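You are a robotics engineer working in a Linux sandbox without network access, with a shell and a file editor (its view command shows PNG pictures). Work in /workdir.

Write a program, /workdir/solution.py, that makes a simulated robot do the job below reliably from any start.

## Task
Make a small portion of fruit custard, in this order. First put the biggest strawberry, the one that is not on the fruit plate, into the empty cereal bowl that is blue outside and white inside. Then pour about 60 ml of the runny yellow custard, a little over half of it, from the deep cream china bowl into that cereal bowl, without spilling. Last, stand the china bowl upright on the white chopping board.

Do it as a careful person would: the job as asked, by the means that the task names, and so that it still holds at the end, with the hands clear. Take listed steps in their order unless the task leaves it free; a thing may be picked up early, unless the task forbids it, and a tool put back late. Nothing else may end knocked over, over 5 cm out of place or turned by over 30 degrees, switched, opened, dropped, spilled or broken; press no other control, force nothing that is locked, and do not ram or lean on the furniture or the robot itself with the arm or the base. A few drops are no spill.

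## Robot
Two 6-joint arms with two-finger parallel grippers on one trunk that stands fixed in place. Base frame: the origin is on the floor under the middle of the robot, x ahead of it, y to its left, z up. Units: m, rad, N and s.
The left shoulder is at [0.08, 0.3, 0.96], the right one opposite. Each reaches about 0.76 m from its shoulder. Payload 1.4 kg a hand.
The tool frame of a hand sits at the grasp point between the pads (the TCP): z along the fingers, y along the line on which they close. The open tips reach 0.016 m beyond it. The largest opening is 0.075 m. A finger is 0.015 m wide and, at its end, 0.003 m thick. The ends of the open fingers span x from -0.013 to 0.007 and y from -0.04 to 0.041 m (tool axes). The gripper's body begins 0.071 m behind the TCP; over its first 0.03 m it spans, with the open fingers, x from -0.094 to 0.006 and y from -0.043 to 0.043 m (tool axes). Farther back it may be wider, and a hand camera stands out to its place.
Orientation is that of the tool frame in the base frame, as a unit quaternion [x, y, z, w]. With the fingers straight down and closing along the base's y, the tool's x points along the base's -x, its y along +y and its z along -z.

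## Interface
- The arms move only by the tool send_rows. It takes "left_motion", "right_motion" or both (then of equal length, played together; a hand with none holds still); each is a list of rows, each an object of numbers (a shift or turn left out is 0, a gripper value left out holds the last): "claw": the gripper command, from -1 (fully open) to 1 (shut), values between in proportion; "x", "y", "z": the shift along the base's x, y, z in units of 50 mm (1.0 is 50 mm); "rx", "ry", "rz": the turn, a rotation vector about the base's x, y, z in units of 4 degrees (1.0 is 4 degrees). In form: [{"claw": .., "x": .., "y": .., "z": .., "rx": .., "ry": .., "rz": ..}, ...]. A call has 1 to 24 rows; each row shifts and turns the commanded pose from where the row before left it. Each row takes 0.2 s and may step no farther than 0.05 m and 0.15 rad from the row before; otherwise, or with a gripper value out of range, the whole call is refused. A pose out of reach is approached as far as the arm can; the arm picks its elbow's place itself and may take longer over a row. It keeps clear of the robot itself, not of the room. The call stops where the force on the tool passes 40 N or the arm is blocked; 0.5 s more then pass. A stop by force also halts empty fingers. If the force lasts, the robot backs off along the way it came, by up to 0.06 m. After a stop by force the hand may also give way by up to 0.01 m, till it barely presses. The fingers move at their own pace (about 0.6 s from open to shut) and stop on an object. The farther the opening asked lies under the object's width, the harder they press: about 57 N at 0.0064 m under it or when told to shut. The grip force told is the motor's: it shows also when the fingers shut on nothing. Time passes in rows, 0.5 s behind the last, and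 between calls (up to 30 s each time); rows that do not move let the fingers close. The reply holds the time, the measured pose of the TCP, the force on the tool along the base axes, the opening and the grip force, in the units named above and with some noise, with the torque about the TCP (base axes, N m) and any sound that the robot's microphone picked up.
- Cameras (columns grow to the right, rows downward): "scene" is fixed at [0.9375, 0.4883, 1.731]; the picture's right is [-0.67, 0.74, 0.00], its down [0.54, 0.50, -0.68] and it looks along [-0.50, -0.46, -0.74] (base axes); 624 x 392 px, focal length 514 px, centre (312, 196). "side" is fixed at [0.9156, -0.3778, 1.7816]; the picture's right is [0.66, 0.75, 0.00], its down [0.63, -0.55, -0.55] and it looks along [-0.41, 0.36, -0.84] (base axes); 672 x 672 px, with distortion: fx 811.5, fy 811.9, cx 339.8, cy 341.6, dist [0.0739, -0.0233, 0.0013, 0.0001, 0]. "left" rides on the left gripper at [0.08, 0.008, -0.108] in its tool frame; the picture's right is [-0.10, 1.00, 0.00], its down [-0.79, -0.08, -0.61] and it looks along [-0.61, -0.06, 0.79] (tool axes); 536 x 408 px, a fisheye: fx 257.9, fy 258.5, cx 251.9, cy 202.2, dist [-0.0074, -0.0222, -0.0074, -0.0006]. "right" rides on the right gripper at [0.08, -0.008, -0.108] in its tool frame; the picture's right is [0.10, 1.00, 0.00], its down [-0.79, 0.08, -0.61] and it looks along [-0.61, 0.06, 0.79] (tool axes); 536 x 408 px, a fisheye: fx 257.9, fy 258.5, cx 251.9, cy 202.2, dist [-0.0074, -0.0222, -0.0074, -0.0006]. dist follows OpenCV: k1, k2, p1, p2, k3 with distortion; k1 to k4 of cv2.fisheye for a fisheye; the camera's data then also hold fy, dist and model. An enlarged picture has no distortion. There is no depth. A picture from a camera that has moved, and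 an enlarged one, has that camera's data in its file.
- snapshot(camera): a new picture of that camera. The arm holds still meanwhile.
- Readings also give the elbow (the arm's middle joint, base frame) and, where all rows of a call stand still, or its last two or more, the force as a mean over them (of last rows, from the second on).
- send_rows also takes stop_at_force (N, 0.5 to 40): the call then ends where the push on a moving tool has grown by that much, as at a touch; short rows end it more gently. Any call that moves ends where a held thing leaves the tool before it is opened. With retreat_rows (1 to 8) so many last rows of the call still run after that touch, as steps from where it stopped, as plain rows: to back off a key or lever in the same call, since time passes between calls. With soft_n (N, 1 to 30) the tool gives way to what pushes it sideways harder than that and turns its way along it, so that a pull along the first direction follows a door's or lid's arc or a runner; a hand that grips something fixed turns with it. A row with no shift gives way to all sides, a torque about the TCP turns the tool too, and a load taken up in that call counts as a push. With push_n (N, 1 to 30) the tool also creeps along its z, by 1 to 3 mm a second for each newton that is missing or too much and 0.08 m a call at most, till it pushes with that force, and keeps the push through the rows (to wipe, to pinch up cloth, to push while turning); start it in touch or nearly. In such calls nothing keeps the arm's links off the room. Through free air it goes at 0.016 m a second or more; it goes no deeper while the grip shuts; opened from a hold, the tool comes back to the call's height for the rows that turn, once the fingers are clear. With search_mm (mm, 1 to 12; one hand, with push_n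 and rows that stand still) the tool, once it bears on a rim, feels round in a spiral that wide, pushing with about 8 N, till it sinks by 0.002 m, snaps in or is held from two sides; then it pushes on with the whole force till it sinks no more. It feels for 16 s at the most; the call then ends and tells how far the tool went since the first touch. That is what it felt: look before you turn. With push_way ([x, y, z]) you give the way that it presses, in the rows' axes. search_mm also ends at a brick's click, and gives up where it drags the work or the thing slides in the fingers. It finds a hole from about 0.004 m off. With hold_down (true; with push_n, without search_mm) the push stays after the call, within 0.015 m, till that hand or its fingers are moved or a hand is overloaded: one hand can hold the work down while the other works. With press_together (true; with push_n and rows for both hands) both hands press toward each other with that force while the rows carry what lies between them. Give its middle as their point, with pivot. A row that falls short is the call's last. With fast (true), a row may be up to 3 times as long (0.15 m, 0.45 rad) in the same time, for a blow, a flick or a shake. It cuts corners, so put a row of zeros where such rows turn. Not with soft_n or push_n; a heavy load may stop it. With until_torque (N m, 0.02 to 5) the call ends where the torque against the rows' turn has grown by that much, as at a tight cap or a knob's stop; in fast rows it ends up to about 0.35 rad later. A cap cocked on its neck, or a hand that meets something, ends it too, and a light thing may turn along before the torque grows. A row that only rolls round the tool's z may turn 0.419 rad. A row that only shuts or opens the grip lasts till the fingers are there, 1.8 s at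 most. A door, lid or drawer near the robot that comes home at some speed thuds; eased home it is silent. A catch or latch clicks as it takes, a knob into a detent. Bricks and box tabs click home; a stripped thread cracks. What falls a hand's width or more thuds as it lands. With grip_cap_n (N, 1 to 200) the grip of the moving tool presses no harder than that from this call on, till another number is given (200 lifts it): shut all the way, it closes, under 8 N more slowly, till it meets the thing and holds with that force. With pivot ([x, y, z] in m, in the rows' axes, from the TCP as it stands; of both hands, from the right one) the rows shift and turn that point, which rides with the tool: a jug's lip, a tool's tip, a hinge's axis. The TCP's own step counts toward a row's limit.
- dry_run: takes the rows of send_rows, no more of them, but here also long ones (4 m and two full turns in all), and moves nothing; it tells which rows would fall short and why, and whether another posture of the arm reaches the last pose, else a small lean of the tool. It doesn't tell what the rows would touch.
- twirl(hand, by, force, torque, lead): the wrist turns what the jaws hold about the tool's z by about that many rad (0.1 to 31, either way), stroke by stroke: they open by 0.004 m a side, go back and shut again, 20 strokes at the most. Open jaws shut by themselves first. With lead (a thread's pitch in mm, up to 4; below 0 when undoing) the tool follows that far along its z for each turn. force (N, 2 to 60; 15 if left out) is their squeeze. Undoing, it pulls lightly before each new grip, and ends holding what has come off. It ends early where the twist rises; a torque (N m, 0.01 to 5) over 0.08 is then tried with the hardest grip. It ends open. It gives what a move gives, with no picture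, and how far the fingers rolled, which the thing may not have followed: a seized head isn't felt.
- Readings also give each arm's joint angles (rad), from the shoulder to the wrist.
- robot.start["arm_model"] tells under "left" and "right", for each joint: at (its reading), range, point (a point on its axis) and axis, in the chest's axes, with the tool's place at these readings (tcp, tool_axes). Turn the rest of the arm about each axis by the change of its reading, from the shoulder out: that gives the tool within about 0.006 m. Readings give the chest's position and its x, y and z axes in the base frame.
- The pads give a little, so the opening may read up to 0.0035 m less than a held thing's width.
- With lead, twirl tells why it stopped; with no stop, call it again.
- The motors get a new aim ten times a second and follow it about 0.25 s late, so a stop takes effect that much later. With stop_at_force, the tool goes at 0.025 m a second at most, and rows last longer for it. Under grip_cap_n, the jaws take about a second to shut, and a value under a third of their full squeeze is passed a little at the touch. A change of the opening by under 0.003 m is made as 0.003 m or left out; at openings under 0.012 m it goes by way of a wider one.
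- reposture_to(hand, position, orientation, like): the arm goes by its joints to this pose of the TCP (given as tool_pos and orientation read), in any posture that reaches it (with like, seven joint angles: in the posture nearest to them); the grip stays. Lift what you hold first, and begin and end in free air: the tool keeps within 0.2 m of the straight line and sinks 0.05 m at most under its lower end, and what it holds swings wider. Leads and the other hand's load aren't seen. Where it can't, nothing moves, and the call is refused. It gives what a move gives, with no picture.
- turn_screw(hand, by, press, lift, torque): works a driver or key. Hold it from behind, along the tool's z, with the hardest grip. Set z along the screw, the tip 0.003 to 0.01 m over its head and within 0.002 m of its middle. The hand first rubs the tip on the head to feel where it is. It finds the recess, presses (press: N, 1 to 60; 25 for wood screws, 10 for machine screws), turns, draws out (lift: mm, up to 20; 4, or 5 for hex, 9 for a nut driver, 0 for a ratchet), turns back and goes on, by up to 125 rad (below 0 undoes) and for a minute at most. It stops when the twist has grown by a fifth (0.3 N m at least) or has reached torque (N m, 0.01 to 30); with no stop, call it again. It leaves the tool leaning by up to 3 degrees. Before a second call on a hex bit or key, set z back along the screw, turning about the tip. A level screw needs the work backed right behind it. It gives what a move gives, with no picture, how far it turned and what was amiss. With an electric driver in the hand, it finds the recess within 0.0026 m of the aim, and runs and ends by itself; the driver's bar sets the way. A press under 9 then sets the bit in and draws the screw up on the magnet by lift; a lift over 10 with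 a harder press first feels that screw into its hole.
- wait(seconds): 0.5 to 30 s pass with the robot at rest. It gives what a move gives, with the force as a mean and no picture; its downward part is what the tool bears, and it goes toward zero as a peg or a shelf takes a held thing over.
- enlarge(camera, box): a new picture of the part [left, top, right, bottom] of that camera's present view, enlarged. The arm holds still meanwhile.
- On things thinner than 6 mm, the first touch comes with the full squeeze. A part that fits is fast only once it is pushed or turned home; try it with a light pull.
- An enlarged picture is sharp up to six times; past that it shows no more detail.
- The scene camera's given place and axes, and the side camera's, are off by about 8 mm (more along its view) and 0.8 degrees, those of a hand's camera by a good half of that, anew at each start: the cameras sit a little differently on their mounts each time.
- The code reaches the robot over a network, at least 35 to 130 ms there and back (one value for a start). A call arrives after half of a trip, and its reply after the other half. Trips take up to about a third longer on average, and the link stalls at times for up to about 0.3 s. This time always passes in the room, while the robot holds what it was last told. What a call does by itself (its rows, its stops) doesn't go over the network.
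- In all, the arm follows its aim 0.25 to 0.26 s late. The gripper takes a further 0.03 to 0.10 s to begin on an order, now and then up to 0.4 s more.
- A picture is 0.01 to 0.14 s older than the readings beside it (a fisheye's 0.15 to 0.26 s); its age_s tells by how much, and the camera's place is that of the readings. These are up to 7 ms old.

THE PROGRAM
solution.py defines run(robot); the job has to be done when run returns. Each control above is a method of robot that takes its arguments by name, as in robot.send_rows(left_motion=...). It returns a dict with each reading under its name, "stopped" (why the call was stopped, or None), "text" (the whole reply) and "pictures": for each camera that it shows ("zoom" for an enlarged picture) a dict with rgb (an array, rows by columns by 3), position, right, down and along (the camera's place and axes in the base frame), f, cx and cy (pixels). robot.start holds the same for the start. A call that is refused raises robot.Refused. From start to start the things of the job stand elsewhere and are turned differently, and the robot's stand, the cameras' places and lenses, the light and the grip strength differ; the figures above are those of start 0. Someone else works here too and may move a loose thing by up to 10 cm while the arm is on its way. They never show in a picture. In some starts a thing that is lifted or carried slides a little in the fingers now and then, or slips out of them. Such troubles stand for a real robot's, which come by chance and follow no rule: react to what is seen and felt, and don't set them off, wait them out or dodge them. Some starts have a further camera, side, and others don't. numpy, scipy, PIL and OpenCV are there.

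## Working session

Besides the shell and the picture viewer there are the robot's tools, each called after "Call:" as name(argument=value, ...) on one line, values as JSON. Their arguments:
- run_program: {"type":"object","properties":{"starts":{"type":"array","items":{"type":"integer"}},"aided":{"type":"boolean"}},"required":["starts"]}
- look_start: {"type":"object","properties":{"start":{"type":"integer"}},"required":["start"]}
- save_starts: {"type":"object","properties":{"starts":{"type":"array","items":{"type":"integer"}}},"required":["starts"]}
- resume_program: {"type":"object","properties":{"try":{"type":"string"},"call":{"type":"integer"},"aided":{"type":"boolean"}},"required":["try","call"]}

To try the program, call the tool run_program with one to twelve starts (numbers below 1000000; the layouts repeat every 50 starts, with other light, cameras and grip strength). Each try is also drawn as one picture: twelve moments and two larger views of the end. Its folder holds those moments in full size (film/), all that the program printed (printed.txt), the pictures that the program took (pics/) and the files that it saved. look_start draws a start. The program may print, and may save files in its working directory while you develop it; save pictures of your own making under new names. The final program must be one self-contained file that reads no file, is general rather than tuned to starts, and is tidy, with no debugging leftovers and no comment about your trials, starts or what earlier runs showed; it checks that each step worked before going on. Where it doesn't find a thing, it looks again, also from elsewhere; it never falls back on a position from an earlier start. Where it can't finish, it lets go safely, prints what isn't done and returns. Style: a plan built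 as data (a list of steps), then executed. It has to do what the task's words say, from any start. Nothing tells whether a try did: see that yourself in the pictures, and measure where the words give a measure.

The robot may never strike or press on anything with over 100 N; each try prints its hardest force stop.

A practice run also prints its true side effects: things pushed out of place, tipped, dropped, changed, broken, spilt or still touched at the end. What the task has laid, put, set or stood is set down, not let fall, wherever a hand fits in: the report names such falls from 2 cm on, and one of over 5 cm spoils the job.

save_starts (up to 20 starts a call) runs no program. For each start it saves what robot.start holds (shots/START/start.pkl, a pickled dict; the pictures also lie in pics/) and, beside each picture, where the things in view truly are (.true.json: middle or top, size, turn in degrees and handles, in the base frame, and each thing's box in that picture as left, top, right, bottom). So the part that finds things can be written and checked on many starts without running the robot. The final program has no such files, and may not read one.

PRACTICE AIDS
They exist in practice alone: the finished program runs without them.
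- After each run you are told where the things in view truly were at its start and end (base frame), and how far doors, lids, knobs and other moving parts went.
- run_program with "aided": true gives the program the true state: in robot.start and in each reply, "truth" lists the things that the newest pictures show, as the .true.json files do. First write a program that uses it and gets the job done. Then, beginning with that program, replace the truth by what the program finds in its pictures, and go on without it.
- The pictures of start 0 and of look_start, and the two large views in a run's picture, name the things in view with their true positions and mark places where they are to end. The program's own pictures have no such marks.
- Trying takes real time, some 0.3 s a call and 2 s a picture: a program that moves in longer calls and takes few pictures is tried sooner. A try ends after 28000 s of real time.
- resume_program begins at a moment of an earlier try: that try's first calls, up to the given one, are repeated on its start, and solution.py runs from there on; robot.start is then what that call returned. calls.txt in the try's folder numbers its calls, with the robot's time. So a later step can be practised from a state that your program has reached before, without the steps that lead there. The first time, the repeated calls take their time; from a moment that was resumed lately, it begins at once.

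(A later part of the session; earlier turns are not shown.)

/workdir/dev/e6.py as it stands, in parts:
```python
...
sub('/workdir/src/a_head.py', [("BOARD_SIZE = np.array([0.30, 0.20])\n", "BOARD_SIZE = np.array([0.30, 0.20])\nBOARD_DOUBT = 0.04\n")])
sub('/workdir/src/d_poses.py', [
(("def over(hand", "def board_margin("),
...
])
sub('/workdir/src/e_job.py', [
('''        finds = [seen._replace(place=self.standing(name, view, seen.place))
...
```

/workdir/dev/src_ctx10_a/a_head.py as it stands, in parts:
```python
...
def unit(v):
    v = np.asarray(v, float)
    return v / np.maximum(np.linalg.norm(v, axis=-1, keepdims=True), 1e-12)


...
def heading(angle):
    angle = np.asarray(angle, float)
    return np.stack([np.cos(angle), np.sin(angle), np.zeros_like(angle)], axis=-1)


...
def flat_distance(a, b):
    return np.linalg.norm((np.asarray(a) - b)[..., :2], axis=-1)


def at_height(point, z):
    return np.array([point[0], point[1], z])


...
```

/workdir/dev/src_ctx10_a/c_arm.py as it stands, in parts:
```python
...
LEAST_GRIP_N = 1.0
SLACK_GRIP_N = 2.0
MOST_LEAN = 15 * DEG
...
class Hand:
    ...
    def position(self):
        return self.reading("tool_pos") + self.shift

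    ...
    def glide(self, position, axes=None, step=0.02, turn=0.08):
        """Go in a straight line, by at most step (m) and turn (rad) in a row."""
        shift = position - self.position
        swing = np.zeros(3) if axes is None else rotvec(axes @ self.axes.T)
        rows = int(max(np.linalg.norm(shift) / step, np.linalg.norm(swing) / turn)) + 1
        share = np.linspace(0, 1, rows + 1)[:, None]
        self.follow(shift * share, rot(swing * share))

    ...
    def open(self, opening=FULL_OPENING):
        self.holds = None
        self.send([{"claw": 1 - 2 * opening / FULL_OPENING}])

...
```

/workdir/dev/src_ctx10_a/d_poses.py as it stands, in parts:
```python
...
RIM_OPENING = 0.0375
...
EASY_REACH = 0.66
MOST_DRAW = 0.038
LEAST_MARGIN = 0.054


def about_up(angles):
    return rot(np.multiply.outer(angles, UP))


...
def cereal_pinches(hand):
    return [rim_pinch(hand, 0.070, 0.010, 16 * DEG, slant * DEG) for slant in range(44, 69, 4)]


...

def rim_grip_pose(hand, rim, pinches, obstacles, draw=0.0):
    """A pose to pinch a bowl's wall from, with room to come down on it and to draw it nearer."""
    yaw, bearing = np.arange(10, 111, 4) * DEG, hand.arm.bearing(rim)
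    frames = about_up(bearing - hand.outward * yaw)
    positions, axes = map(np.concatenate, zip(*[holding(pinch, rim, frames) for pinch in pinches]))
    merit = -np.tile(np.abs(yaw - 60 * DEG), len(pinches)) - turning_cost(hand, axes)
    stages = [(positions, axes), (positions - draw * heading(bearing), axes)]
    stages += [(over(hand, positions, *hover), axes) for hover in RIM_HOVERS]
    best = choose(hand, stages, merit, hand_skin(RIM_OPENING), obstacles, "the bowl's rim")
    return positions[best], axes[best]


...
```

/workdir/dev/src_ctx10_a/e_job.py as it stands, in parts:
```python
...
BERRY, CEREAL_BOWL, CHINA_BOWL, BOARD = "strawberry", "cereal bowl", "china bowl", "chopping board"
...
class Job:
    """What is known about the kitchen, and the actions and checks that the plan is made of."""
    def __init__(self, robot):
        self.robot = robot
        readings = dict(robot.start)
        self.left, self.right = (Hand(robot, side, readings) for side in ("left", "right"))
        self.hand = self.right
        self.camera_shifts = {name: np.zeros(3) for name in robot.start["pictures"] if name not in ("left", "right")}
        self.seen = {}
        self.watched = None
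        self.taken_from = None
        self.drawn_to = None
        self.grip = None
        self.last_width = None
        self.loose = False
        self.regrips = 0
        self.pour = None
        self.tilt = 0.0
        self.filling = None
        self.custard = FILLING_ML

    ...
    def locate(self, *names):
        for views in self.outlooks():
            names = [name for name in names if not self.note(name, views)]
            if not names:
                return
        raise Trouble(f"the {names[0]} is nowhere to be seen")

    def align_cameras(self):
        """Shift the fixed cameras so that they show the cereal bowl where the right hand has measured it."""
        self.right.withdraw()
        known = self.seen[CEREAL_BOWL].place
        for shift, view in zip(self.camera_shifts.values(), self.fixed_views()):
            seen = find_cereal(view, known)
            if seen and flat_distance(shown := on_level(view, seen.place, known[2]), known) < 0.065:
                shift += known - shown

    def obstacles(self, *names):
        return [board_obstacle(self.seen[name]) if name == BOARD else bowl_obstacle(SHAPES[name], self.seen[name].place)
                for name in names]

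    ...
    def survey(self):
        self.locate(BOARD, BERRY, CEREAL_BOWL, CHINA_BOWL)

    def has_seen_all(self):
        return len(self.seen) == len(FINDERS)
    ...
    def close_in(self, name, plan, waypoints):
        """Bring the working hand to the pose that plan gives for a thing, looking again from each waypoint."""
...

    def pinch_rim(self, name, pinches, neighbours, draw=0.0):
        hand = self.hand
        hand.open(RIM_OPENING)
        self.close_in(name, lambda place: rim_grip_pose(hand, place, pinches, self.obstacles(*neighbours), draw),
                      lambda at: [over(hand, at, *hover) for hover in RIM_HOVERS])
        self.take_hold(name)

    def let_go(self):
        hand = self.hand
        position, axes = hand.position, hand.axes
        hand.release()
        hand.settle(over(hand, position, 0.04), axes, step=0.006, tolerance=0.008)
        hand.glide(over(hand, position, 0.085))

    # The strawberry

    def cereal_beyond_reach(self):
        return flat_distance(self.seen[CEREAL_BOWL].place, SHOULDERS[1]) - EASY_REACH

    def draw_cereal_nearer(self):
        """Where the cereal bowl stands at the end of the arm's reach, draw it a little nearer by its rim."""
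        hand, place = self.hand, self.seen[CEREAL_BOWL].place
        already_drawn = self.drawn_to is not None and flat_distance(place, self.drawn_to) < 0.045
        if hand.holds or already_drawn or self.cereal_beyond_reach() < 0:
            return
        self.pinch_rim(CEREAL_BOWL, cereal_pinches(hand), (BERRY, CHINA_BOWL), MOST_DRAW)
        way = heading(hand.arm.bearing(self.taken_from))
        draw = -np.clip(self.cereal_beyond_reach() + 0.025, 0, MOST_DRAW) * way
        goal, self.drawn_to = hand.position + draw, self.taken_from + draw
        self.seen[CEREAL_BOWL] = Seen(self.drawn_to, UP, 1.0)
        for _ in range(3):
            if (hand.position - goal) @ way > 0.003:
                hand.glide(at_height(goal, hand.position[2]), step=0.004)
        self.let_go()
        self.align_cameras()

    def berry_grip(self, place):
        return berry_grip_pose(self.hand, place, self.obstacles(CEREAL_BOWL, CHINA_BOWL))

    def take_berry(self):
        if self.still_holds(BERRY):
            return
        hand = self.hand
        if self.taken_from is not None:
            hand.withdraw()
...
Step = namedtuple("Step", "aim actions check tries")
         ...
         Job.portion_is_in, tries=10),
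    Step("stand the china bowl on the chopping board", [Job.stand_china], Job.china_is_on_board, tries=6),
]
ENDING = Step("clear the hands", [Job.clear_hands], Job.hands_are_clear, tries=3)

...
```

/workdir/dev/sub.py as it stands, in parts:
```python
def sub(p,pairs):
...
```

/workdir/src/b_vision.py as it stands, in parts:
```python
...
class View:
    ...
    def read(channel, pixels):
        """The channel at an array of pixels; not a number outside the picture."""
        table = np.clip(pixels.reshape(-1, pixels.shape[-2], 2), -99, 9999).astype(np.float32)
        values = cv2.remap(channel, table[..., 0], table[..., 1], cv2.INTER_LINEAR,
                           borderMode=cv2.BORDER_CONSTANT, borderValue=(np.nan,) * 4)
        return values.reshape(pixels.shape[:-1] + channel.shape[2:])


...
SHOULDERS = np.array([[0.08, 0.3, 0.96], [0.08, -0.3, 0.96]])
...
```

Call:
resume_program(try="058_start67634", call=22)

```text
start 67634: the program ran to its end; ended at 307 s after 184 calls; force stops 0; side effects: strawberry broken; picture: runs/061_start67634/film.png
truly, at the start (base frame, m): big strawberry middle [0.554, -0.024, 0.918], turned 160.0 degrees; cereal bowl middle [0.546, -0.15, 0.934], turned 179.0 degrees; deep china bowl middle [0.527, -0.304, 0.926], turned -7.0 degrees; chopping board top [0.51, 0.264, 0.912], turned 78.0 degrees; chopping board middle [0.51, 0.264, 0.906], turned 78.0 degrees; top counter drawer middle [0.632, -0.3, 0.771], slid to 0.0 (shut 0.0, open 0.475); spoon middle [0.682, -0.365, 0.909], turned 85.0 degrees; baking cupboard door middle [0.434, 0.313, 0.506], turned to 0.0 degrees (shut 0.0, open 108.0); kitchen scale tare button middle [0.708, 0.239, 0.919], slid to -0.0 (shut 0.0, open 0.002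); second counter drawer middle [0.632, -0.3, 0.629], slid to 0.0 (shut 0.0, open 0.475)
truly, at the end (base frame, m): big strawberry middle [0.554, -0.031, 0.918], turned 159.0 degrees; cereal bowl middle [0.548, -0.156, 0.934], turned 179.0 degrees; deep china bowl middle [0.527, -0.304, 0.926], turned -7.0 degrees; chopping board top [0.51, 0.264, 0.912], turned 78.0 degrees; chopping board middle [0.51, 0.264, 0.906], turned 78.0 degrees; smoked glass bowl middle [0.839, -0.108, 0.926], turned -90.0 degrees; glass sugar bowl middle [0.77, -0.238, 0.926], turned -90.0 degrees; kitchen scale tare button middle [0.708, 0.239, 0.919], slid to -0.0 (shut 0.0, open 0.002); top counter drawer middle [0.632, -0.3, 0.771], slid to 0.0 (shut 0.0, open 0.475); milk bottle middle [0.838, 0.118, 1.021], turned -24.0 degrees; spoon middle [0.682, -0.365, 0.909], turned 85.0 degrees; saffron box middle [0.846, -0.198, 0.925], turned -92.0 degrees; saffron box lid middle [0.847, -0.199, 0.93], turned -92.0 degrees; grape middle [0.879, -0.162, 0.927], turned -90.0 degrees; grape middle [0.881, -0.181, 0.914], turned -90.0 degrees; grape middle [0.896, -0.151, 0.929], turned -90.0 degrees
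truly, parts that move: top counter drawer slides from 0 (shut) to 475 (open) mm: 0 at the start, 0 to 0 on the way, 0 at the end; baking cupboard door turns from 0 (shut) to 108 (open) degrees: 0 at the start, 0 to 0 on the way, 0 at the end; kitchen scale tare button slides from 0 (shut) to 2 (open) mm: -0 at the start, -0 to -0 on the way, -0 at the end; second counter drawer slides from 0 (shut) to 475 (open) mm: 0 at the start, 0 to 0 on the way, 0 at the end
0.0355 1 35.6/0.0 34.7/0.0 34.7/0.1 34.7/0.1 35.6/0.1 35.6/0.0 34.3/0.0 35.3/0.0 34.3/0.1 34.0/0.0 35.0/0.1 34.7/0.1 34.7/0.1 34.3/0.0 35.6/0.1 35.6/0.0 34.7/0.0 34.7/0.1 34.7/0.2 34.7/0.0 33.7/0.1 33.7/0.0 34.7/0.0 34.7/0.1 34.7/0.0 34.7/0.0 34.7/0.2 33.7/0.1 34.7/0.2 33.7/0.0 then 33.7/0.1
0.035 1 35.6/0.0 34.7/0.0 34.7/0.0 34.7/0.0 34.7/0.0 34.7/0.1 33.7/0.2 33.7/0.0 33.7/0.1 33.7/0.0 33.7/0.1 34.7/0.1 34.7/0.0 34.7/0.0 33.7/0.1 33.7/0.1 33.7/0.1 34.7/0.0 33.7/0.0 33.7/0.0 33.7/0.1 33.7/0.1 33.7/0.0 33.7/0.0 33.7/0.0 34.7/0.1 34.7/0.1 33.7/0.1 34.7/0.1 34.7/0.1 then 34.7/0.1
0.0355 2 34.7/0.0 34.7/0.0 33.7/0.1 33.7/0.1 34.7/0.0 33.7/0.0 33.7/0.1 33.7/0.0 33.7/0.0 34.0/0.0 35.0/0.1 34.0/0.1 34.0/0.0 34.0/0.1 34.0/0.0 34.0/0.0 34.0/0.1 35.0/0.1 34.0/0.0 34.0/0.0 34.0/0.1 35.0/0.0 35.0/0.1 34.0/0.0 35.0/0.1 35.0/0.0 35.0/0.2 34.0/0.0 34.0/0.1 35.0/0.1 then 35.0/0.0
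```

```bash
cd /workdir && for d in runs/058_* runs/057_*; do echo $d $(grep -m1 -E "shut \(calls" $d/log.txt | cut -c1-100); done
```

```text
runs/058_start19028 25.7 shut (calls 18-18) right at [406.4 -127.2 921.9] width 0.0370 force 4.8
runs/058_start19935 28.9 shut (calls 20-20) right at [409.8 -72.7 918.8] width 0.0364 force 1.6
runs/058_start21768 28.6 shut (calls 23-23) right at [469.5 58.2 912.2] width 0.0369 force 4.6
runs/058_start23902 20.8 shut (calls 18-18) right at [701.0 -92.6 955.0] width 0.0098 force 52.6
runs/058_start36756 30.0 shut (calls 26-26) right at [455.9 8.4 918.3] width 0.0370 force 4.6
runs/058_start40613 27.3 shut (calls 21-21) right at [530.1 -49.3 916.7] width 0.0364 force 1.8
runs/058_start62207 27.7 shut (calls 23-23) right at [441.7 -146.1 920.3] width 0.0363 force 2.6
runs/058_start62460 25.4 shut (calls 20-20) right at [456.5 -191.7 921.1] width 0.0355 force 3.4
runs/058_start65924 24.4 shut (calls 19-19) right at [441.1 -143.4 923.3] width 0.0392 force 0.5
runs/058_start67634 29.8 shut (calls 23-23) right at [556.6 -18.6 920.6] width 0.0363 force 1.1
runs/058_start68888 29.5 shut (calls 25-25) right at [475.5 22.4 931.5] width 0.0332 force 3.4
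runs/058_start6955 22.7 shut (calls 17-17) right at [460.9 -154.8 921.8] width 0.0364 force 2.1
runs/057_start160420 23.2 shut (calls 19-19) right at [498.0 26.7 922.8] width 0.0361 force 1.7
runs/057_start178429 21.2 shut (calls 16-16) right at [386.8 -113.9 918.9] width 0.0371 force 4.7
runs/057_start219362 19.3 shut (calls 15-15) right at [421.1 -173.2 922.9] width 0.0366 force 2.3
runs/057_start302966 23.5 shut (calls 19-19) right at [410.0 -28.0 920.2] width 0.0392 force 0.9
runs/057_start398281 18.1 shut (calls 14-14) right at [408.6 -94.8 923.2] width 0.0365 force 2.6
runs/057_start495673 47.4 shut (calls 27-27) right at [453.4 -44.2 920.2] width 0.0358 force 4.4
runs/057_start554721 18.7 shut (calls 15-15) right at [430.7 -144.5 919.7] width 0.0356 force 3.6
runs/057_start71204 20.2 shut (calls 16-16) right at [416.0 -2.1 923.7] width 0.0362 force 1.9
runs/057_start893903 58.3 shut (calls 32-32) right at [425.5 -3.2 925.3] width 0.0367 force 3.8
runs/057_start961064 20.2 shut (calls 15-15) right at [462.7 -26.5 920.5] width 0.0363 force 2.2
runs/057_start973033 21.0 shut (calls 16-16) right at [470.3 -18.8 922.4] width 0.0364 force 1.6
runs/057_start976967 19.6 shut (calls 17-17) right at [460.0 -161.6 921.9] width 0.0365 force 2.9
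```

Call:
resume_program(try="058_start6955", call=16)

```text
start 6955: the program ran to its end; ended at 286 s after 184 calls; force stops 0; side effects: strawberry broken; picture: runs/062_start6955/film.png
truly, at the start (base frame, m): big strawberry middle [0.458, -0.155, 0.918], turned -51.0 degrees; cereal bowl middle [0.592, -0.095, 0.934], turned -90.0 degrees; deep china bowl middle [0.553, -0.36, 0.926], turned 1.0 degrees; chopping board top [0.521, 0.229, 0.912], turned -81.0 degrees; chopping board middle [0.521, 0.229, 0.906], turned -81.0 degrees; top counter drawer middle [0.632, -0.25, 0.771], slid to 0.0 (shut 0.0, open 0.475); spoon middle [0.682, -0.315, 0.909], turned 85.0 degrees; kitchen scale tare button middle [0.708, 0.289, 0.919], slid to -0.0 (shut 0.0, open 0.002); baking cupboard door middle [0.434, 0.363, 0.506], turned to 0.0 degrees (shut 0.0, open 108.0); second counter drawer middle [0.632, -0.25, 0.629], slid to 0.0 (shut 0.0, open 0.475)
truly, at the end (base frame, m): big strawberry middle [0.461, -0.157, 0.918], turned -49.0 degrees; cereal bowl middle [0.592, -0.095, 0.934], turned -90.0 degrees; deep china bowl middle [0.553, -0.36, 0.926], turned 1.0 degrees; chopping board top [0.521, 0.229, 0.912], turned -81.0 degrees; chopping board middle [0.521, 0.229, 0.906], turned -81.0 degrees; top counter drawer middle [0.632, -0.25, 0.771], slid to 0.0 (shut 0.0, open 0.475); spoon middle [0.682, -0.315, 0.909], turned 85.0 degrees; glass sugar bowl middle [0.77, -0.188, 0.926], turned -90.0 degrees; second counter drawer middle [0.632, -0.25, 0.629], slid to 0.0 (shut 0.0, open 0.475); fluted glass bowl middle [0.809, -0.293, 0.928], turned -90.0 degrees; saffron box middle [0.846, -0.148, 0.925], turned -92.0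 degrees; saffron box lid middle [0.847, -0.149, 0.93], turned -92.0 degrees; smoked glass bowl middle [0.839, -0.058, 0.926], turned -90.0 degrees; kitchen scale tare button middle [0.708, 0.289, 0.919], slid to -0.0 (shut 0.0, open 0.002); baking cupboard door middle [0.434, 0.363, 0.506], turned to 0.0 degrees (shut 0.0, open 108.0); grape middle [0.875, -0.165, 0.914], turned -90.0 degrees
truly, parts that move: top counter drawer slides from 0 (shut) to 475 (open) mm: 0 at the start, 0 to 0 on the way, 0 at the end; kitchen scale tare button slides from 0 (shut) to 2 (open) mm: -0 at the start, -0 to -0 on the way, -0 at the end; baking cupboard door turns from 0 (shut) to 108 (open) degrees: 0 at the start, 0 to 0 on the way, 0 at the end; second counter drawer slides from 0 (shut) to 475 (open) mm: 0 at the start, 0 to 0 on the way, 0 at the end
0.0355 1 37.1/0.5 34.7/8.3 35.6/4.8 36.7/0.9 35.6/4.3 35.5/5.1 35.5/5.1 35.5/5.0 35.5/5.0 36.0/3.1 37.1/1.0 35.6/0.1 33.8/1.3 34.0/0.5 34.2/1.0 34.4/0.1 34.4/0.0 34.6/0.8 34.6/0.1 34.6/0.2 33.8/1.4 34.0/0.8 34.2/1.2 34.4/0.5 34.4/0.5 34.4/0.4 35.5/0.1 35.5/0.1 34.6/0.0 35.5/0.1 then 35.5/0.1
0.035 1 34.6/0.3 34.6/0.6 33.8/1.3 34.0/0.9 34.2/1.3 34.4/0.4 35.3/0.0 35.3/0.1 34.4/0.5 34.4/0.6 34.6/0.1 34.6/0.2 34.6/0.6 33.8/1.9 34.9/0.1 34.0/1.2 34.9/0.1 34.2/1.1 35.3/0.0 34.4/0.5 34.4/0.7 35.5/0.1 34.4/0.2 35.5/0.0 35.5/0.3 35.5/0.0 35.5/0.0 34.6/0.2 34.6/0.5 33.8/1.4 then 33.8/1.5
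0.0355 2 34.0/1.3 34.9/0.1 34.2/0.4 35.3/0.0 34.4/0.3 35.3/0.0 35.3/0.0 34.4/1.0 35.5/0.0 35.5/0.0 35.5/0.0 34.4/0.7 34.6/0.4 35.5/0.1 35.5/0.1 34.6/0.7 33.8/1.8 34.7/0.0 34.0/0.7 34.2/0.9 34.4/0.9 35.3/0.0 34.4/0.8 35.5/0.0 35.5/0.1 34.4/0.7 34.6/0.4 34.6/0.2 33.8/1.1 34.0/1.0 then 34.0/0.8
```

```bash
cd /workdir && sed -i 's/^SLACK_GRIP_N = 2.0/SLACK_GRIP_N = 1.2/' src/c_arm.py
ls runs/058_start23902; grep -n -E "STEP|find_cereal|rim_grip|shut|align|X " runs/058_start23902/log.txt | cut -c1-170 | head -70
```

```text
calls.txt
film
film.png
log.txt
pics
printed.txt
rec.pkl
solution.py
2:   0.0 STEP find the things call 0
7:   0.0      find_cereal 001_scene [702.9 -28.0 963.9] tilt 1.1 sup 1.00
8:   0.0      find_cereal 002_side [698.8 -26.2 963.7] tilt 0.9 sup 0.75
11:   0.0 STEP result True
12:   0.0 STEP put the strawberry into the cereal bowl call 2
14:   4.1     rim_grip_pose [697.2 -97.9 958.0] pitch 61 roll 16 rel [-6.2 -69.7 -10.0]
17:  11.0      find_cereal 009_right [711.0 -20.0 994.9] tilt 5.5 sup 0.87
21:  11.0     rim_grip_pose [701.3 -91.8 958.0] pitch 57 roll 16 rel [-5.8 -69.8 -10.0]
23:  14.3      find_cereal 013_right [707.4 -23.2 973.0] tilt 0.2 sup 0.69
27:  14.3     rim_grip_pose [701.4 -92.8 958.0] pitch 57 roll 16 rel [-5.9 -69.8 -10.0]
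31:  20.8   shut (calls 18-18) right at [701.0 -92.6 955.0] width 0.0098 force 52.6
36:  31.4      find_cereal 025_scene [672.4 -36.5 965.0] tilt 1.1 sup 1.00
37:  31.4      find_cereal 026_side [667.6 -36.6 965.0] tilt 0.8 sup 0.77
38:  31.4   align_cameras (calls 24-26) scene[-3.0 -3.5 0.0] side[3.8 1.9 0.0]
42:  32.4      find_cereal 028_scene [669.3 -40.0 965.0] tilt 1.2 sup 1.00
43:  32.4      find_cereal 029_side [671.4 -34.8 965.1] tilt 0.8 sup 0.77
52:  39.6      find_cereal 034_scene [624.5 -67.9 965.5] tilt 1.3 sup 0.99
53:  39.6      find_cereal 035_side [625.9 -63.5 965.8] tilt 0.5 sup 1.00
61:  46.4      find_cereal 040_scene [624.1 -68.1 965.1] tilt 1.3 sup 1.00
62:  46.4      find_cereal 041_side [626.1 -64.1 966.5] tilt 0.4 sup 1.00
69:  50.7      find_cereal 044_scene [625.8 -67.8 965.8] tilt 1.3 sup 1.00
70:  50.7      find_cereal 045_side [627.0 -64.2 966.4] tilt 0.4 sup 1.00
76:  60.8   shut (calls 49-49) right at [547.8 5.2 922.8] width 0.0356 force 4.4
80:  67.8      find_cereal 055_right [634.9 -63.4 970.8] tilt 3.2 sup 0.82
89:  83.3      find_cereal 067_scene [625.4 -68.7 964.6] tilt 1.5 sup 1.00
90:  83.3      find_cereal 068_side [627.2 -62.8 964.9] tilt 0.7 sup 1.00
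92:  92.0   shut (calls 71-71) left at [397.0 301.5 1009.6] width 0.0000 force 40.9
94:  96.3      find_cereal 073_left [623.3 -72.6 985.1] tilt 1.7 sup 1.00
98:  96.3 STEP result True
99:  96.3 STEP pour 60 ml of custard into the cereal bowl call 74
104: 100.0     rim_grip_pose [541.1 -276.1 935.0] pitch 58 roll 19 rel [-16.8 -46.0 -16.0]
109: 103.2      find_cereal 082_scene [629.3 -62.7 964.6] tilt 1.5 sup 1.00
110: 103.2      find_cereal 083_side [631.7 -57.0 965.0] tilt 0.7 sup 1.00
111: 103.2     rim_grip_pose [536.8 -281.4 935.0] pitch 58 roll 19 rel [-17.2 -45.9 -16.0]
115: 106.7      find_cereal 087_scene [629.4 -62.5 964.7] tilt 1.5 sup 0.99
116: 106.7      find_cereal 088_side [631.7 -56.9 964.9] tilt 0.7 sup 1.00
117: 106.7     rim_grip_pose [538.0 -282.8 935.0] pitch 58 roll 19 rel [-17.4 -45.8 -16.0]
121: 113.3   shut (calls 92-92) right at [537.7 -282.8 935.2] width 0.0076 force 52.9
123: 122.1      find_cereal 099_left [622.1 -63.9 964.4] tilt 0.1 sup 1.00
127: 126.2      find_cereal 103_left [622.1 -64.2 968.4] tilt 0.2 sup 0.84
132: 128.6      find_cereal 108_left [631.5 -56.6 968.0] tilt 0.1 sup 0.84
149: 157.4      find_cereal 131_left [631.6 -56.4 967.8] tilt 0.2 sup 0.84
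153: 158.8      find_cereal 134_left [631.1 -56.7 968.2] tilt 0.1 sup 0.89
170: 188.8      find_cereal 158_left [632.3 -60.0 967.8] tilt 0.1 sup 0.85
174: 190.1      find_cereal 161_left [632.4 -59.8 967.9] tilt 0.2 sup 0.83
184: 194.9      find_cereal 168_left [631.6 -59.9 968.1] tilt 0.0 sup 0.83
188: 194.9 STEP result True
189: 194.9 STEP stand the china bowl on the chopping board call 169
207: 223.7 STEP result True
208: 223.7 STEP clear the hands call 189
211: 227.8 STEP result True
```

```bash
cd /workdir && cat > dev/t85.py <<'E'
import glob,re,numpy as np
n=0;nd=0
for f in sorted(glob.glob('runs/0[2-9]*/log.txt')):
    L=open(f).read().split('\n')
    P=[(float(l[:6]),np.array([float(x) for x in m.groups()])) for l in L if (m:=re.search(r'find_cereal \d+_(?:scene|side) \[([-\d.]+) ([-\d.]+)',l))]
    if len(P)<3: continue
    n+=1
    draws=[]
    for l in L:
        if 'STEP stand' in l: break
        m=re.search(r'shut \(calls.*right at \[([-\d.]+) ([-\d.]+) ([-\d.]+)\] width ([\d.]+)',l)
        if m and float(m[3])>946 and float(m[4])<0.02: draws.append(float(l[:6]))
    nd+=bool(draws)
    d=np.linalg.norm(P[-1][1]-P[0][1])
    if d>45:
        k=[P[i][0] for i in range(2,len(P)) if np.linalg.norm(P[i][1]-P[i-2][1])>30]
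        print(f[5:-8],'net %.0f'%d,'draws',draws,'jumps',k[:6],P[0][1],P[-1][1])
print(n,nd)
E
python3 dev/t85.py
```

```text
021_start15 net 62 draws [17.4] jumps [29.6, 29.6] [683.7  45.7] [631.4  12.5]
022_start831 net 71 draws [] jumps [24.4, 24.4] [543.4 -54.1] [549.3  16.9]
026_start1802 net 60 draws [23.0] jumps [34.8, 34.8] [724.3 -35.7] [664.5 -41.4]
028_start3111 net 47 draws [51.5] jumps [98.7] [ 7.372e+02 -3.000e-01] [693.7 -18.1]
034_start180561 net 66 draws [19.5] jumps [33.1, 66.4] [745.6  -2.7] [679.9  -7.6]
034_start671326 net 77 draws [17.8] jumps [83.1, 119.6] [685.1 -14.7] [656.6 -85.9]
034_start981961 net 61 draws [22.2] jumps [32.8] [744.9  20. ] [694.1 -13.2]
038_start671326 net 69 draws [17.5] jumps [35.5, 38.1] [685.1 -14.7] [673.  -82.8]
041_start64931 net 68 draws [] jumps [8.7, 8.7] [537.  -74.6] [ 529.7 -142.6]
058_start23902 net 77 draws [20.8] jumps [31.4, 31.4, 39.6, 39.6] [702.9 -28. ] [631.7 -56.9]
140 28
```

```bash
cd /workdir && cp -r src dev/src_ctx11_a && cat > /tmp/e.py <<'E'
import sys; sys.path.insert(0,'dev')
from sub import sub
sub('src/d_poses.py',[
('''def rim_grip_pose(hand, rim, pinches, obstacles, draw=0.0):
    """A pose to pinch a bowl's wall from, with room to come down on it and to draw it nearer."""
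    yaw, bearing = np.arange(10, 111, 4) * DEG, hand.arm.bearing(rim)
    frames = about_up(bearing - hand.outward * yaw)
''','''def rim_grip_pose(hand, rim, pinches, obstacles, shift):
    """A pose to pinch a bowl's wall from, with room to come down on it and to slide it by shift."""
    yaw = np.arange(10, 111, 4) * DEG
    frames = about_up(hand.arm.bearing(rim) - hand.outward * yaw)
'''),
('(positions - draw * heading(bearing), axes)]','(positions + shift, axes)]'),
('MOST_DRAW = 0.038\n','MOST_DRAW = 0.038\nMOST_ASTRAY = 0.046\n'),
])
sub('src/e_job.py',[
('        self.drawn_to = None\n','        self.cereal_home = None\n        self.slid_to = None\n'),
('''                shift += known - shown
''','''                shift += known - shown
                self.cereal_home = self.cereal_home + (known - shown) / len(self.camera_shifts)
'''),
('''        self.locate(BOARD, BERRY, CEREAL_BOWL, CHINA_BOWL)
''','''        self.locate(BOARD, BERRY, CEREAL_BOWL, CHINA_BOWL)
        self.cereal_home = self.seen[CEREAL_BOWL].place
'''),
('''    def pinch_rim(self, name, pinches, neighbours, draw=0.0):
        hand = self.hand
        hand.open(RIM_OPENING)
        self.close_in(name, lambda place: rim_grip_pose(hand, place, pinches, self.obstacles(*neighbours), draw),
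''','''    def pinch_rim(self, name, pinches, neighbours, slide=np.zeros_like):
        hand = self.hand
        hand.open(RIM_OPENING)
        self.close_in(name, lambda rim: rim_grip_pose(hand, rim, pinches, self.obstacles(*neighbours), slide(rim)),
'''),
('''    # The strawberry

    def cereal_beyond_reach(self):
        return flat_distance(self.seen[CEREAL_BOWL].place, SHOULDERS[1]) - EASY_REACH

    def draw_cereal_nearer(self):
        """Where the cereal bowl stands at the end of the arm's reach, draw it a little nearer by its rim."""
        hand, place = self.hand, self.seen[CEREAL_BOWL].place
        already_drawn = self.drawn_to is not None and flat_distance(place, self.drawn_to) < 0.045
        if hand.holds or already_drawn or self.cereal_beyond_reach() < 0:
            return
        self.pinch_rim(CEREAL_BOWL, cereal_pinches(hand), (BERRY, CHINA_BOWL), MOST_DRAW)
        way = heading(hand.arm.bearing(self.taken_from))
        draw = -np.clip(self.cereal_beyond_reach() + 0.025, 0, MOST_DRAW) * way
        goal, self.drawn_to = hand.position + draw, self.taken_from + draw
        self.seen[CEREAL_BOWL] = Seen(self.drawn_to, UP, 1.0)
        for _ in range(3):
            if (hand.position - goal) @ way > 0.003:
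                hand.glide(at_height(goal, hand.position[2]), step=0.004)
        self.let_go()
        self.align_cameras()

''','''    # The cereal bowl's place

    def slide_cereal(self, slide, neighbours):
        """Slide the cereal bowl over the counter by its rim; slide gives the shift for the place where it stands."""
        hand = self.hand = self.right
        self.pinch_rim(CEREAL_BOWL, cereal_pinches(hand), neighbours, slide)
        shift = slide(self.taken_from)
        goal, self.slid_to = hand.position + shift, self.taken_from + shift
        self.seen[CEREAL_BOWL] = Seen(self.slid_to, UP, 1.0)
        for _ in range(3):
            if (goal - hand.position) @ unit(shift) > 0.003:
                hand.glide(at_height(goal, hand.position[2]), step=0.004)
        self.let_go()
        self.align_cameras()

    def draw_cereal_nearer(self):
        """Where the cereal bowl stands at the end of the arm's reach, draw it a little nearer."""
        def nearer(rim):
            beyond = flat_distance(rim, SHOULDERS[1]) - EASY_REACH
            return -np.clip(beyond + 0.025, 0, MOST_DRAW) * heading(self.right.arm.bearing(rim))

        place = self.seen[CEREAL_BOWL].place
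        already_drawn = self.slid_to is not None and flat_distance(place, self.slid_to) < 0.045
        if not self.hand.holds and not already_drawn and flat_distance(place, SHOULDERS[1]) > EASY_REACH:
            self.slide_cereal(nearer, (BERRY, CHINA_BOWL))

    def cereal_is_in_place(self):
        """Whether the cereal bowl, if the robot has moved it at all, stands near where it was found."""
        if self.slid_to is None:
            return True
        self.locate(CEREAL_BOWL)
        return flat_distance(self.seen[CEREAL_BOWL].place, self.cereal_home) < MOST_ASTRAY

    def slide_cereal_back(self):
        def homeward(rim):
            return unit(self.cereal_home - rim) * max(flat_distance(rim, self.cereal_home) - 0.03, 0)

        if not self.cereal_is_in_place():
            self.slide_cereal(homeward, (CHINA_BOWL, BOARD))

    # The strawberry

'''),
('''Job.china_is_on_board, tries=6),
''','''Job.china_is_on_board, tries=6),
    Step("leave the cereal bowl in its place", [Job.slide_cereal_back], Job.cereal_is_in_place, tries=3),
'''),
])
E
python3 /tmp/e.py && sh dev/build.sh dev && python3 -c "import ast;ast.parse(open('solution.py').read())" && awk 'length>120{print FILENAME": "FNR}' src/[a-y]*.py; cat src/b_vision.py | sed -n 1,400p
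```

```text
1684 solution.py

# ---------------------------------------------------------------- pictures

class View:
    """A picture with its camera and the colour measures that the finders use."""

    def __init__(self, picture):
        self.position = np.array(picture["position"], float)
        axes = np.column_stack([picture["right"], picture["down"], picture["along"]])
        self.axes = Rotation.from_matrix(axes).as_matrix()
        self.focal = np.array([picture["f"], picture.get("fy", picture["f"])])
        self.centre = np.array([picture["cx"], picture["cy"]]) - 0.5
        self.model, self.dist = picture.get("model"), picture.get("dist")
        self.size = np.array(picture["rgb"].shape[1::-1])
        rgb = cv2.GaussianBlur(picture["rgb"].astype(np.float32), (0, 0), 0.8)
        red, green, blue = np.moveaxis(rgb, -1, 0)
        self.log = np.log(rgb + 10)
        self.light = np.log(red + 10)
        self.yellow = (np.minimum(red, green) - blue) / ((red + green) / 2 + 10)
        self.red = (red - np.maximum(green, blue)) / (red + 10)
        self.blue = (blue - np.maximum(red, 0.7 * green)) / (blue + 10)

    def turn_about(self, point, turn):
        self.position = point + turn @ (self.position - point)
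        self.axes = turn @ self.axes

    def project(self, points):
        local = (np.asarray(points, float) - self.position) @ self.axes
        across, ahead = local[..., :2], local[..., 2:]
        k = self.dist
        if self.model == "fisheye":
            angle = np.arctan2(np.linalg.norm(across, axis=-1, keepdims=True), ahead)
            s = np.minimum(angle ** 2, 1.7)
            plane = unit(across) * angle * (1 + s * (k[0] + s * (k[1] + s * (k[2] + s * k[3]))))
            plane = np.where(angle > 1.1, 10.0, plane)
        else:
            plane = across / np.maximum(ahead, 1e-3)
            if self.model:
                s = np.minimum(np.sum(plane ** 2, axis=-1, keepdims=True), 1)
                plane = plane * (1 + s * (k[0] + s * (k[1] + s * k[4])))
        return plane * self.focal + self.centre

    def shows(self, points, margin=2):
        pixels = self.project(points)
        return np.all((pixels >= margin) & (pixels < self.size - margin), axis=-1)

    @staticmethod
    def read(channel, pixels):
        """The channel at an array of pixels; not a number outside the picture."""
        table = np.clip(pixels.reshape(-1, pixels.shape[-2], 2), -99, 9999).astype(np.float32)
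        values = cv2.remap(channel, table[..., 0], table[..., 1], cv2.INTER_LINEAR,
                           borderMode=cv2.BORDER_CONSTANT, borderValue=(np.nan,) * 4)
        return values.reshape(pixels.shape[:-1] + channel.shape[2:])


CELL = 0.004
WORK_AREA = np.stack(np.meshgrid(np.arange(0.20, 0.92, CELL), np.arange(-0.70, 0.70, CELL), [0.0],
                                 indexing="ij"), axis=-1)[:, :, 0]
SHOULDERS = np.array([[0.08, 0.3, 0.96], [0.08, -0.3, 0.96]])
FROM_SHOULDER = np.min([flat_distance(WORK_AREA, s) for s in SHOULDERS], axis=0)


def masked_mean(values, kernel, least=0.5):
    """Mean of a top-down map under a kernel; not a number where too little of it is in view."""
    kernel = kernel.astype(np.float32) / kernel.sum()
    seen = np.isfinite(values).astype(np.float32)
    total, share = (cv2.filter2D(m, -1, kernel, borderType=cv2.BORDER_CONSTANT)
                    for m in (np.nan_to_num(values), seen))
    return np.where(share > least, total / np.maximum(share, 1e-3), np.nan)


def ring_mean(values, inner, outer):
    steps = np.arange(-int(outer / CELL) - 1, int(outer / CELL) + 2) * CELL
    distance = np.hypot(*np.meshgrid(steps, steps))
    return masked_mean(values, (distance >= inner) & (distance <= outer))


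def best_spots(view, score_at, height, allowed, count):
    """The best-scoring separate places on a top-down map of the picture at that height."""
    scores = score_at(view.project(WORK_AREA + UP * height))
    scores = np.where(allowed & np.isfinite(scores), scores, 0)
    spots = []
    while len(spots) < count and scores.max() > 0:
        spots.append(WORK_AREA[np.unravel_index(scores.argmax(), scores.shape)] + UP * height)
        scores[flat_distance(WORK_AREA, spots[-1]) < 0.05] = 0
    return spots


def find_edges(view, channel, points, next_points, middle, reach):
    """For points on an outline: the nearest strong edge in the picture, its normal and its strength."""
    pixels = view.project(points)
    along = unit(view.project(next_points) - pixels)
    normals = np.column_stack([along[:, 1], -along[:, 0]])
    normals *= np.sign(np.sum((pixels - view.project(middle)) * normals, axis=1, keepdims=True))
    steps = np.arange(-np.ceil(reach) - 1, np.ceil(reach) + 1.1, 0.5)
    profile = view.read(channel, pixels[:, None] + steps[:, None] * normals[:, None])
    drop = np.nan_to_num(profile[:, :-4] - profile[:, 4:])
    if drop.ndim == 3:
        drop = np.linalg.norm(drop * [0.7, 0.7, 0.4], axis=-1)
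    steps = steps[2:-2]
    peak = np.clip((drop * np.exp(-0.5 * (steps / steps[-1]) ** 2)).argmax(axis=1), 1, len(steps) - 2)
    before, top, after = (drop[np.arange(len(drop)), peak + k] for k in (-1, 0, 1))
    shift = steps[peak] + 0.25 * np.clip((before - after) / np.minimum(before - 2 * top + after, -1e-6), -2, 2)
    return pixels + shift[:, None] * normals, normals, top


def fit_outline(view, shape, outlines, start, reaches, tilt_doubt):
    """Move a bowl's model until its outlines lie on edges in the picture.

    outlines(eye) gives (channel, points, next points) in the bowl's frame for a camera at eye.
    The tilt is bounded, since a rim looks the same when it is tilted over to the other side of the camera.
    """
    upright = turn_onto(UP, start.axis)
    x, limits = np.concatenate([start.place, [0, 0]]), np.array([np.inf] * 3 + [0.4] * 2)

    def frame(x):
        return upright @ rot([x[3], x[4], 0])

    for reach in reaches:
        rim, axes = x[:3], frame(x)
        scale = np.ptp(view.project(rim + circle(16) * shape.radius @ axes.T), axis=0).max() / (2 * shape.radius)
        if not view.shows(rim, -50) or scale > 1e4:
            return Seen(start.place, start.axis, 0.0)
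        parts = [(points, *find_edges(view, channel, rim + points @ axes.T, rim + onward @ axes.T,
                                      rim + points.mean(axis=0) @ axes.T, max(reach * scale, 2.5)))
                 for channel, points, onward in outlines((view.position - rim) @ axes) if len(points) > 5]
        model, found, normals, strength = (np.concatenate(column) for column in zip(*parts))
        weight = np.clip(strength / 0.15, 0, 1)

        def misses(x):
            return np.sum((view.project(x[:3] + model @ frame(x).T) - found) * normals, axis=1)

        softness = max(0.6, reach * scale / 6)
        x = least_squares(
            lambda x: np.concatenate([softness * np.arctan(misses(x) / softness) * weight, x[3:] / tilt_doubt]),
            x, x_scale=[0.01, 0.01, 0.01, 0.1, 0.1], bounds=(-limits, limits), max_nfev=20).x
    confirmed = (np.abs(misses(x)) < max(1.0, 0.0007 * scale)) & (strength > 0.05)
    return Seen(x[:3], frame(x)[:, 2], confirmed.mean())


def rim_crossing(eye, points):
    """How far from a bowl's axis the lines of sight to points pass the plane of its rim."""
    return np.linalg.norm(points[..., :2] + (eye - points)[..., :2]
                          * (-points[..., 2:] / (eye[2] - points[..., 2:])), axis=-1)


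def silhouette(shape, eye):
    """Points along the outline that a bowl shows to a camera at eye, and points just after them."""
    sight = (shape.skin - eye) @ turn_onto(UP, unit(-eye))
    flat = sight[:, :2] / sight[:, 2:]
    hull = cv2.convexHull(flat.astype(np.float32), returnPoints=False)[:, 0]
    hull = np.append(hull, hull[0])
    length = np.concatenate([[0], np.cumsum(np.linalg.norm(np.diff(flat[hull], axis=0), axis=1))])
    marks = np.linspace(0, length[-1], 120, endpoint=False)
    return [np.column_stack([np.interp(m, length, c) for c in shape.skin[hull].T])
            for m in (marks, marks + length[-1] / 500)]


def fit_cereal(view, start, reaches):
    """Fit the cereal bowl by its white rim; seen from the side, by the near part of that and by its silhouette."""
    rim = circle(120) * CEREAL.outside[0, 0] - UP * 0.0004

    def outlines(eye):
        if angle_between(eye, UP) < 60 * DEG:
            return [(view.light, rim, np.roll(rim, -1, axis=0))]
        points, onward = silhouette(CEREAL, eye)
        near = unit(rim) @ unit(at_height(eye, 0)) > 0.2
        far = (points[:, 2] >= -0.004) & (points @ at_height(eye, 0) < 0)
        flanks = (-0.047 < points[:, 2]) & (points[:, 2] < -0.004)
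        return [(view.light, rim[near], np.roll(rim, -1, axis=0)[near]), (view.log, points[far], onward[far]),
                (view.blue, points[flanks], onward[flanks])]

    return fit_outline(view, CEREAL, outlines, start, reaches, tilt_doubt=0.15)


def fit_china(view, start, reaches, millilitres):
    """Fit the china bowl by its silhouette and by the part of its rim that has custard behind it."""
    level = CHINA.level_of(millilitres)
    lip = circle(120) * CHINA.inside[0, 0] + UP * CHINA.inside[0, 1]

    def outlines(eye):
        behind = lip + (lip - eye) * (level - lip[0, 2]) / min(lip[0, 2] - eye[2], -1e-4)
        edged = flat_distance(behind, 0) < CHINA.inner_radius(level) - 0.005
        return [(view.log, *silhouette(CHINA, eye)), (view.yellow, lip[edged], np.roll(lip, -1, axis=0)[edged])]

    return fit_outline(view, CHINA, outlines, start, reaches, tilt_doubt=0.1)


def custard_in(view, shape, bowl, up):
    """Millilitres under the level line at which a bowl's inner wall turns yellow; None without such a line."""
    axes = turn_onto(UP, bowl.axis)
    wall = circle(120) * shape.inner_radius(shape.levels)[:, None, None] + UP * shape.levels[:, None, None]
    in_sight = rim_crossing((view.position - bowl.place) @ axes, wall) < shape.inside[0, 0] - 0.003
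    yellow = np.where(in_sight, view.read(view.yellow, view.project(bowl.place + wall @ axes.T)), np.nan)
    height = wall @ (up @ axes)
    step = np.clip(yellow[:-12] - yellow[12:], -0.3, 0.3)
    usable = np.isfinite(step) & (height[12:] - height[:-12] > 0.0005)
    borders = np.arange(-0.07, 0, 0.0002)
    total, count = (np.histogram(height[6:-6][usable], borders, weights=w)[0] for w in (step[usable], None))
    line = total / np.maximum(count, 50)
    if line.max() < 0.04:
        return None
    weight = np.maximum(line - 0.6 * line.max(), 0) * (np.abs(np.arange(len(line)) - line.argmax()) <= 6)
    return shape.millilitres(np.average(borders[1:] - 0.0001, weights=weight), angle_between(bowl.axis, up))


def search_area(near, limit):
    return FROM_SHOULDER < limit if near is None else flat_distance(WORK_AREA, near) < 0.15


def upright_bowls(view, score, fit, reaches, height, sunk, near, limit):
    """Bowls fitted where one is expected, else at the best spots for a score that looks that far sunk under the rim.

    The expected place is also tried with the short reaches alone, which clutter behind the bowl cannot lead astray.
    """
    def plausible(bowl):
        in_place = (bowl.support > 0.66 and flat_distance(SHOULDERS, bowl.place).min() < limit if near is None
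                    else bowl.support > 0.55 and flat_distance(bowl.place, near) < 0.18)
        return in_place and angle_between(bowl.axis, UP) < 20 * DEG and abs(bowl.place[2] - height) < 0.08

    bowls = [] if near is None else [fit(Seen(near, UP, 0), reaches[first:]) for first in (0, 2)]
    if all(bowl.support < 0.7 for bowl in filter(plausible, bowls)):
        bowls += [fit(Seen(spot + UP * sunk, UP, 0), reaches) for z in height - sunk + np.array([-0.015, 0, 0.015])
                  for spot in best_spots(view, score, z, search_area(near, limit), 4 if near is None else 2)]
    return sorted(filter(plausible, bowls), key=lambda bowl: -bowl.support)


def blue_share(view, shape, bowl):
    """How much of a bowl's outside looks blue; not a number where too little of it is in sight."""
    points = bowl.place + shape.skin
    in_sight = (rim_crossing(view.position - bowl.place, shape.skin) > shape.radius + 0.002) & view.shows(points)
    blue = view.read(view.blue, view.project(points))[in_sight]
    return np.mean(blue > 0.15) if len(blue) > 20 else np.nan


def find_cereal(view, near=None):
    """The bowl that is white inside and blue outside."""
    def score(pixels):
        light, blue = view.read(view.light, pixels), np.clip(view.read(view.blue, pixels) - 0.1, 0, 0.3)
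        paler = np.minimum(ring_mean(light, 0.058, 0.071), ring_mean(light, 0, 0.058) + 0.3)
        bluer = ring_mean(blue, 0.075, 0.092) - 2 * ring_mean(blue, 0, 0.072)
        return paler - ring_mean(light, 0.078, 0.092) + 12 * bluer

    def blue_outside(bowl):
        share = blue_share(view, CEREAL, bowl)
        return bowl.support > 0.7 if np.isnan(share) else share > 0.25

    bowls = upright_bowls(view, score, partial(fit_cereal, view), (0.016, 0.010, 0.005, 0.003, 0.002),
                          CEREAL_Z, 0, near, limit=0.84)
    return next(filter(blue_outside, bowls), None)


def find_china(view, near=None, millilitres=FILLING_ML):
    """The cream bowl with custard in it. Where it is expected, the custard may be hidden or glare."""
    def score(pixels):
        yellow = np.clip(view.read(view.yellow, pixels), 0, 0.6)
        pool = sum(ring_mean(yellow, 0, radius) for radius in (0.02, 0.032, 0.044)) / 3
        return pool - 0.5 * np.maximum(ring_mean(yellow, 0.060, 0.076), 0.2)

    def is_china(bowl):
        if blue_share(view, CHINA, bowl) > 0.45:
            return False
        pool = bowl.place + circle(40) * np.linspace(0, 0.04, 9)[:, None, None]
        return (np.mean(view.read(view.yellow, view.project(pool)) > 0.3) > 0.12
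                or near is not None and np.linalg.norm(bowl.place - near) < 0.035 and bowl.support > 0.65)

    bowls = upright_bowls(view, score, partial(fit_china, view, millilitres=millilitres),
                          (0.010, 0.007, 0.004, 0.002, 0.0015),
                          CHINA_Z if near is None else near[2], -CHINA.level_of(millilitres) / 2, near, limit=0.70)
    return next(filter(is_china, bowls), None)


def berry_in(view, cereal):
    inside = cereal.place + circle(40) * np.linspace(0.005, 0.045, 9)[:, None, None] + UP * (CEREAL.floor + 0.025)
    return np.mean(view.read(view.red, view.project(inside)) > 0.35) > 0.03


def red_blob(view, spot):
    """Direction and apparent radius (rad) of the red patch that the camera sees at spot."""
    sight = spot - view.position
    steps = np.linspace(-1, 1, 121) * 2.6 * BERRY_RADIUS / np.linalg.norm(sight)
    frame = turn_onto(UP, unit(sight))
    rays = np.stack(np.meshgrid(steps, steps, [1.0]), axis=-1)[:, :, 0] @ frame.T
    red = np.nan_to_num(view.read(view.red, view.project(view.position + rays)))
    redness = red / max(np.percentile(red[45:76, 45:76], 85), 0.45)
    core = cv2.morphologyEx((redness > 0.62).astype(np.uint8), cv2.MORPH_OPEN, np.ones((5, 5), np.uint8))
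    contours = cv2.findContours(core, cv2.RETR_EXTERNAL, cv2.CHAIN_APPROX_NONE)[0]
    if not contours:
        return None
    # The outline also takes in the thin red edge that the leaves cut off from the core.
    middle, radius = cv2.minEnclosingCircle(max(contours, key=cv2.contourArea))
    points = cv2.findNonZero((redness > 0.54).astype(np.uint8))
    moments = cv2.moments(cv2.convexHull(points[np.linalg.norm(points[:, 0] - middle, axis=1) < 1.15 * radius]))
    x, y = (np.interp(moments[m] / moments["m00"], np.arange(121), steps) for m in ("m10", "m01"))
    return unit(frame @ [x, y, 1]), np.sqrt(moments["m00"] / np.pi) * (steps[1] - steps[0])


def find_berry(view, near=None):
    """The strawberry that lies by itself on the counter; its distance follows from its height and size."""
    def score(pixels):
        red = np.clip((view.read(view.red, pixels) - 0.3) / 0.2, 0, 1)
        return ring_mean(red, 0, 0.016) - 4 * ring_mean(red, 0.040, 0.075) - 0.3

    for spot in best_spots(view, score, BERRY_Z, search_area(near, 0.70), 3):
        blob = red_blob(view, spot)
        if blob is None:
            continue
        ray, radius = blob
        by_size, by_height = BERRY_RADIUS / np.sin(radius), (BERRY_Z - view.position[2]) / ray[2]
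        if 0.7 < by_size / by_height < 1.4:
            weights = [(0.04 * by_size) ** -2, (0.005 / ray[2]) ** -2]
            return Seen(view.position + ray * np.average([by_size, by_height], weights=weights), UP, 1.0)
    return None


def find_board(view, near=None):
    """The chopping board: an even, pale rectangle of its size, with nothing of the kind around it.

    A poor likeness, as of a board that is half hidden, counts only where the board is expected.
    """
    pixels = view.project(WORK_AREA + UP * BOARD_Z)
    light, tinted = view.read(view.log[..., 1].copy(), pixels), np.abs(view.read(view.yellow, pixels))
    rough = np.minimum(np.abs(light - cv2.medianBlur(np.nan_to_num(light), 5)), 0.06)
    pale = np.clip(light - np.nanpercentile(light, 50) - 0.2, -0.3, 0.5) - 8 * rough - np.maximum(tinted - 0.15, 0)
    pale = np.nan_to_num(pale).astype(np.float32)
    x, y = np.meshgrid(*[np.arange(-52, 53) * CELL] * 2, indexing="ij")
    yaws = np.arange(0, 180, 3) * DEG

    def likeness(yaw):
        beyond = np.maximum(np.abs(x * np.cos(yaw) + y * np.sin(yaw)) - BOARD_SIZE[0] / 2,
                            np.abs(y * np.cos(yaw) - x * np.sin(yaw)) - BOARD_SIZE[1] / 2)
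        inside, border, around, farther = (band / np.float32(band.sum()) for band in (
            (low <= beyond) & (beyond < high) for low, high in ((-1, 0), (-0.015, 0), (0, 0.015), (0.005, 0.02))))
        return (cv2.filter2D(pale, -1, inside + border - around, borderType=cv2.BORDER_CONSTANT)
                - 4.7 * cv2.filter2D(np.clip(pale, 0, 0.3), -1, farther, borderType=cv2.BORDER_CONSTANT))

    scores, least = np.array([likeness(yaw) for yaw in yaws]) * search_area(near, 0.72), 0.5
    if near is not None and scores.max() < least:
        scores, least = scores * (flat_distance(WORK_AREA, near) < 0.02), 0.1
    turn, row, column = np.unravel_index(scores.argmax(), scores.shape)
    board = Seen(WORK_AREA[row, column] + UP * BOARD_Z, heading(yaws[turn]), scores.max())
    return board if board.support > least else None


def fingertip_pixel(view, guess, outward, slant):
    """The tip of a dark finger that rises from the picture's lower edge, searched around guess."""
    pixels = np.stack(np.meshgrid(*[np.arange(-25, 25.1, 0.5)] * 2), axis=-1) + guess
    share = np.linspace(0, 1, 8)[:, None]
    edges = [(np.zeros((4, 2)), [0, -1]),
             ([-3 * outward, 4] + share * [30 * slant, 30], [-outward, 0]),
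             ([2 * outward, 1] + share * [18 * outward + 26 * slant, 25], [0.8 * outward, -0.6])]
    light = view.log.mean(axis=-1)
    contrast = sum(np.clip(view.read(light, pixels + point + 2 * np.array(normal))
                           - view.read(light, pixels + point - 2 * np.array(normal)), -1, 0.5)
                   for points, normal in edges for point in points)
    return pixels[np.unravel_index(np.nanargmax(contrast), contrast.shape)]


def camera_offset(view, position, axes):
    """How far a hand camera sits from its stated place (tool axes), told by the open fingertips."""
    tips = position + np.array([[0.0064, -0.039, 0.0153], [0.0064, 0.039, 0.0153]]) @ axes.T
    slant = -axes[:, 0] @ view.axes[:, 0]
    seen = [fingertip_pixel(view, guess, outward, slant) for guess, outward in zip(view.project(tips), (-1, 1))]
    fit = least_squares(lambda shift: np.append(view.project(tips - axes @ shift) - seen, shift / 0.005),
                        np.zeros(3), x_scale=0.001)
    return fit.x if np.abs(fit.fun).max() < 3.5 else np.zeros(3)
```

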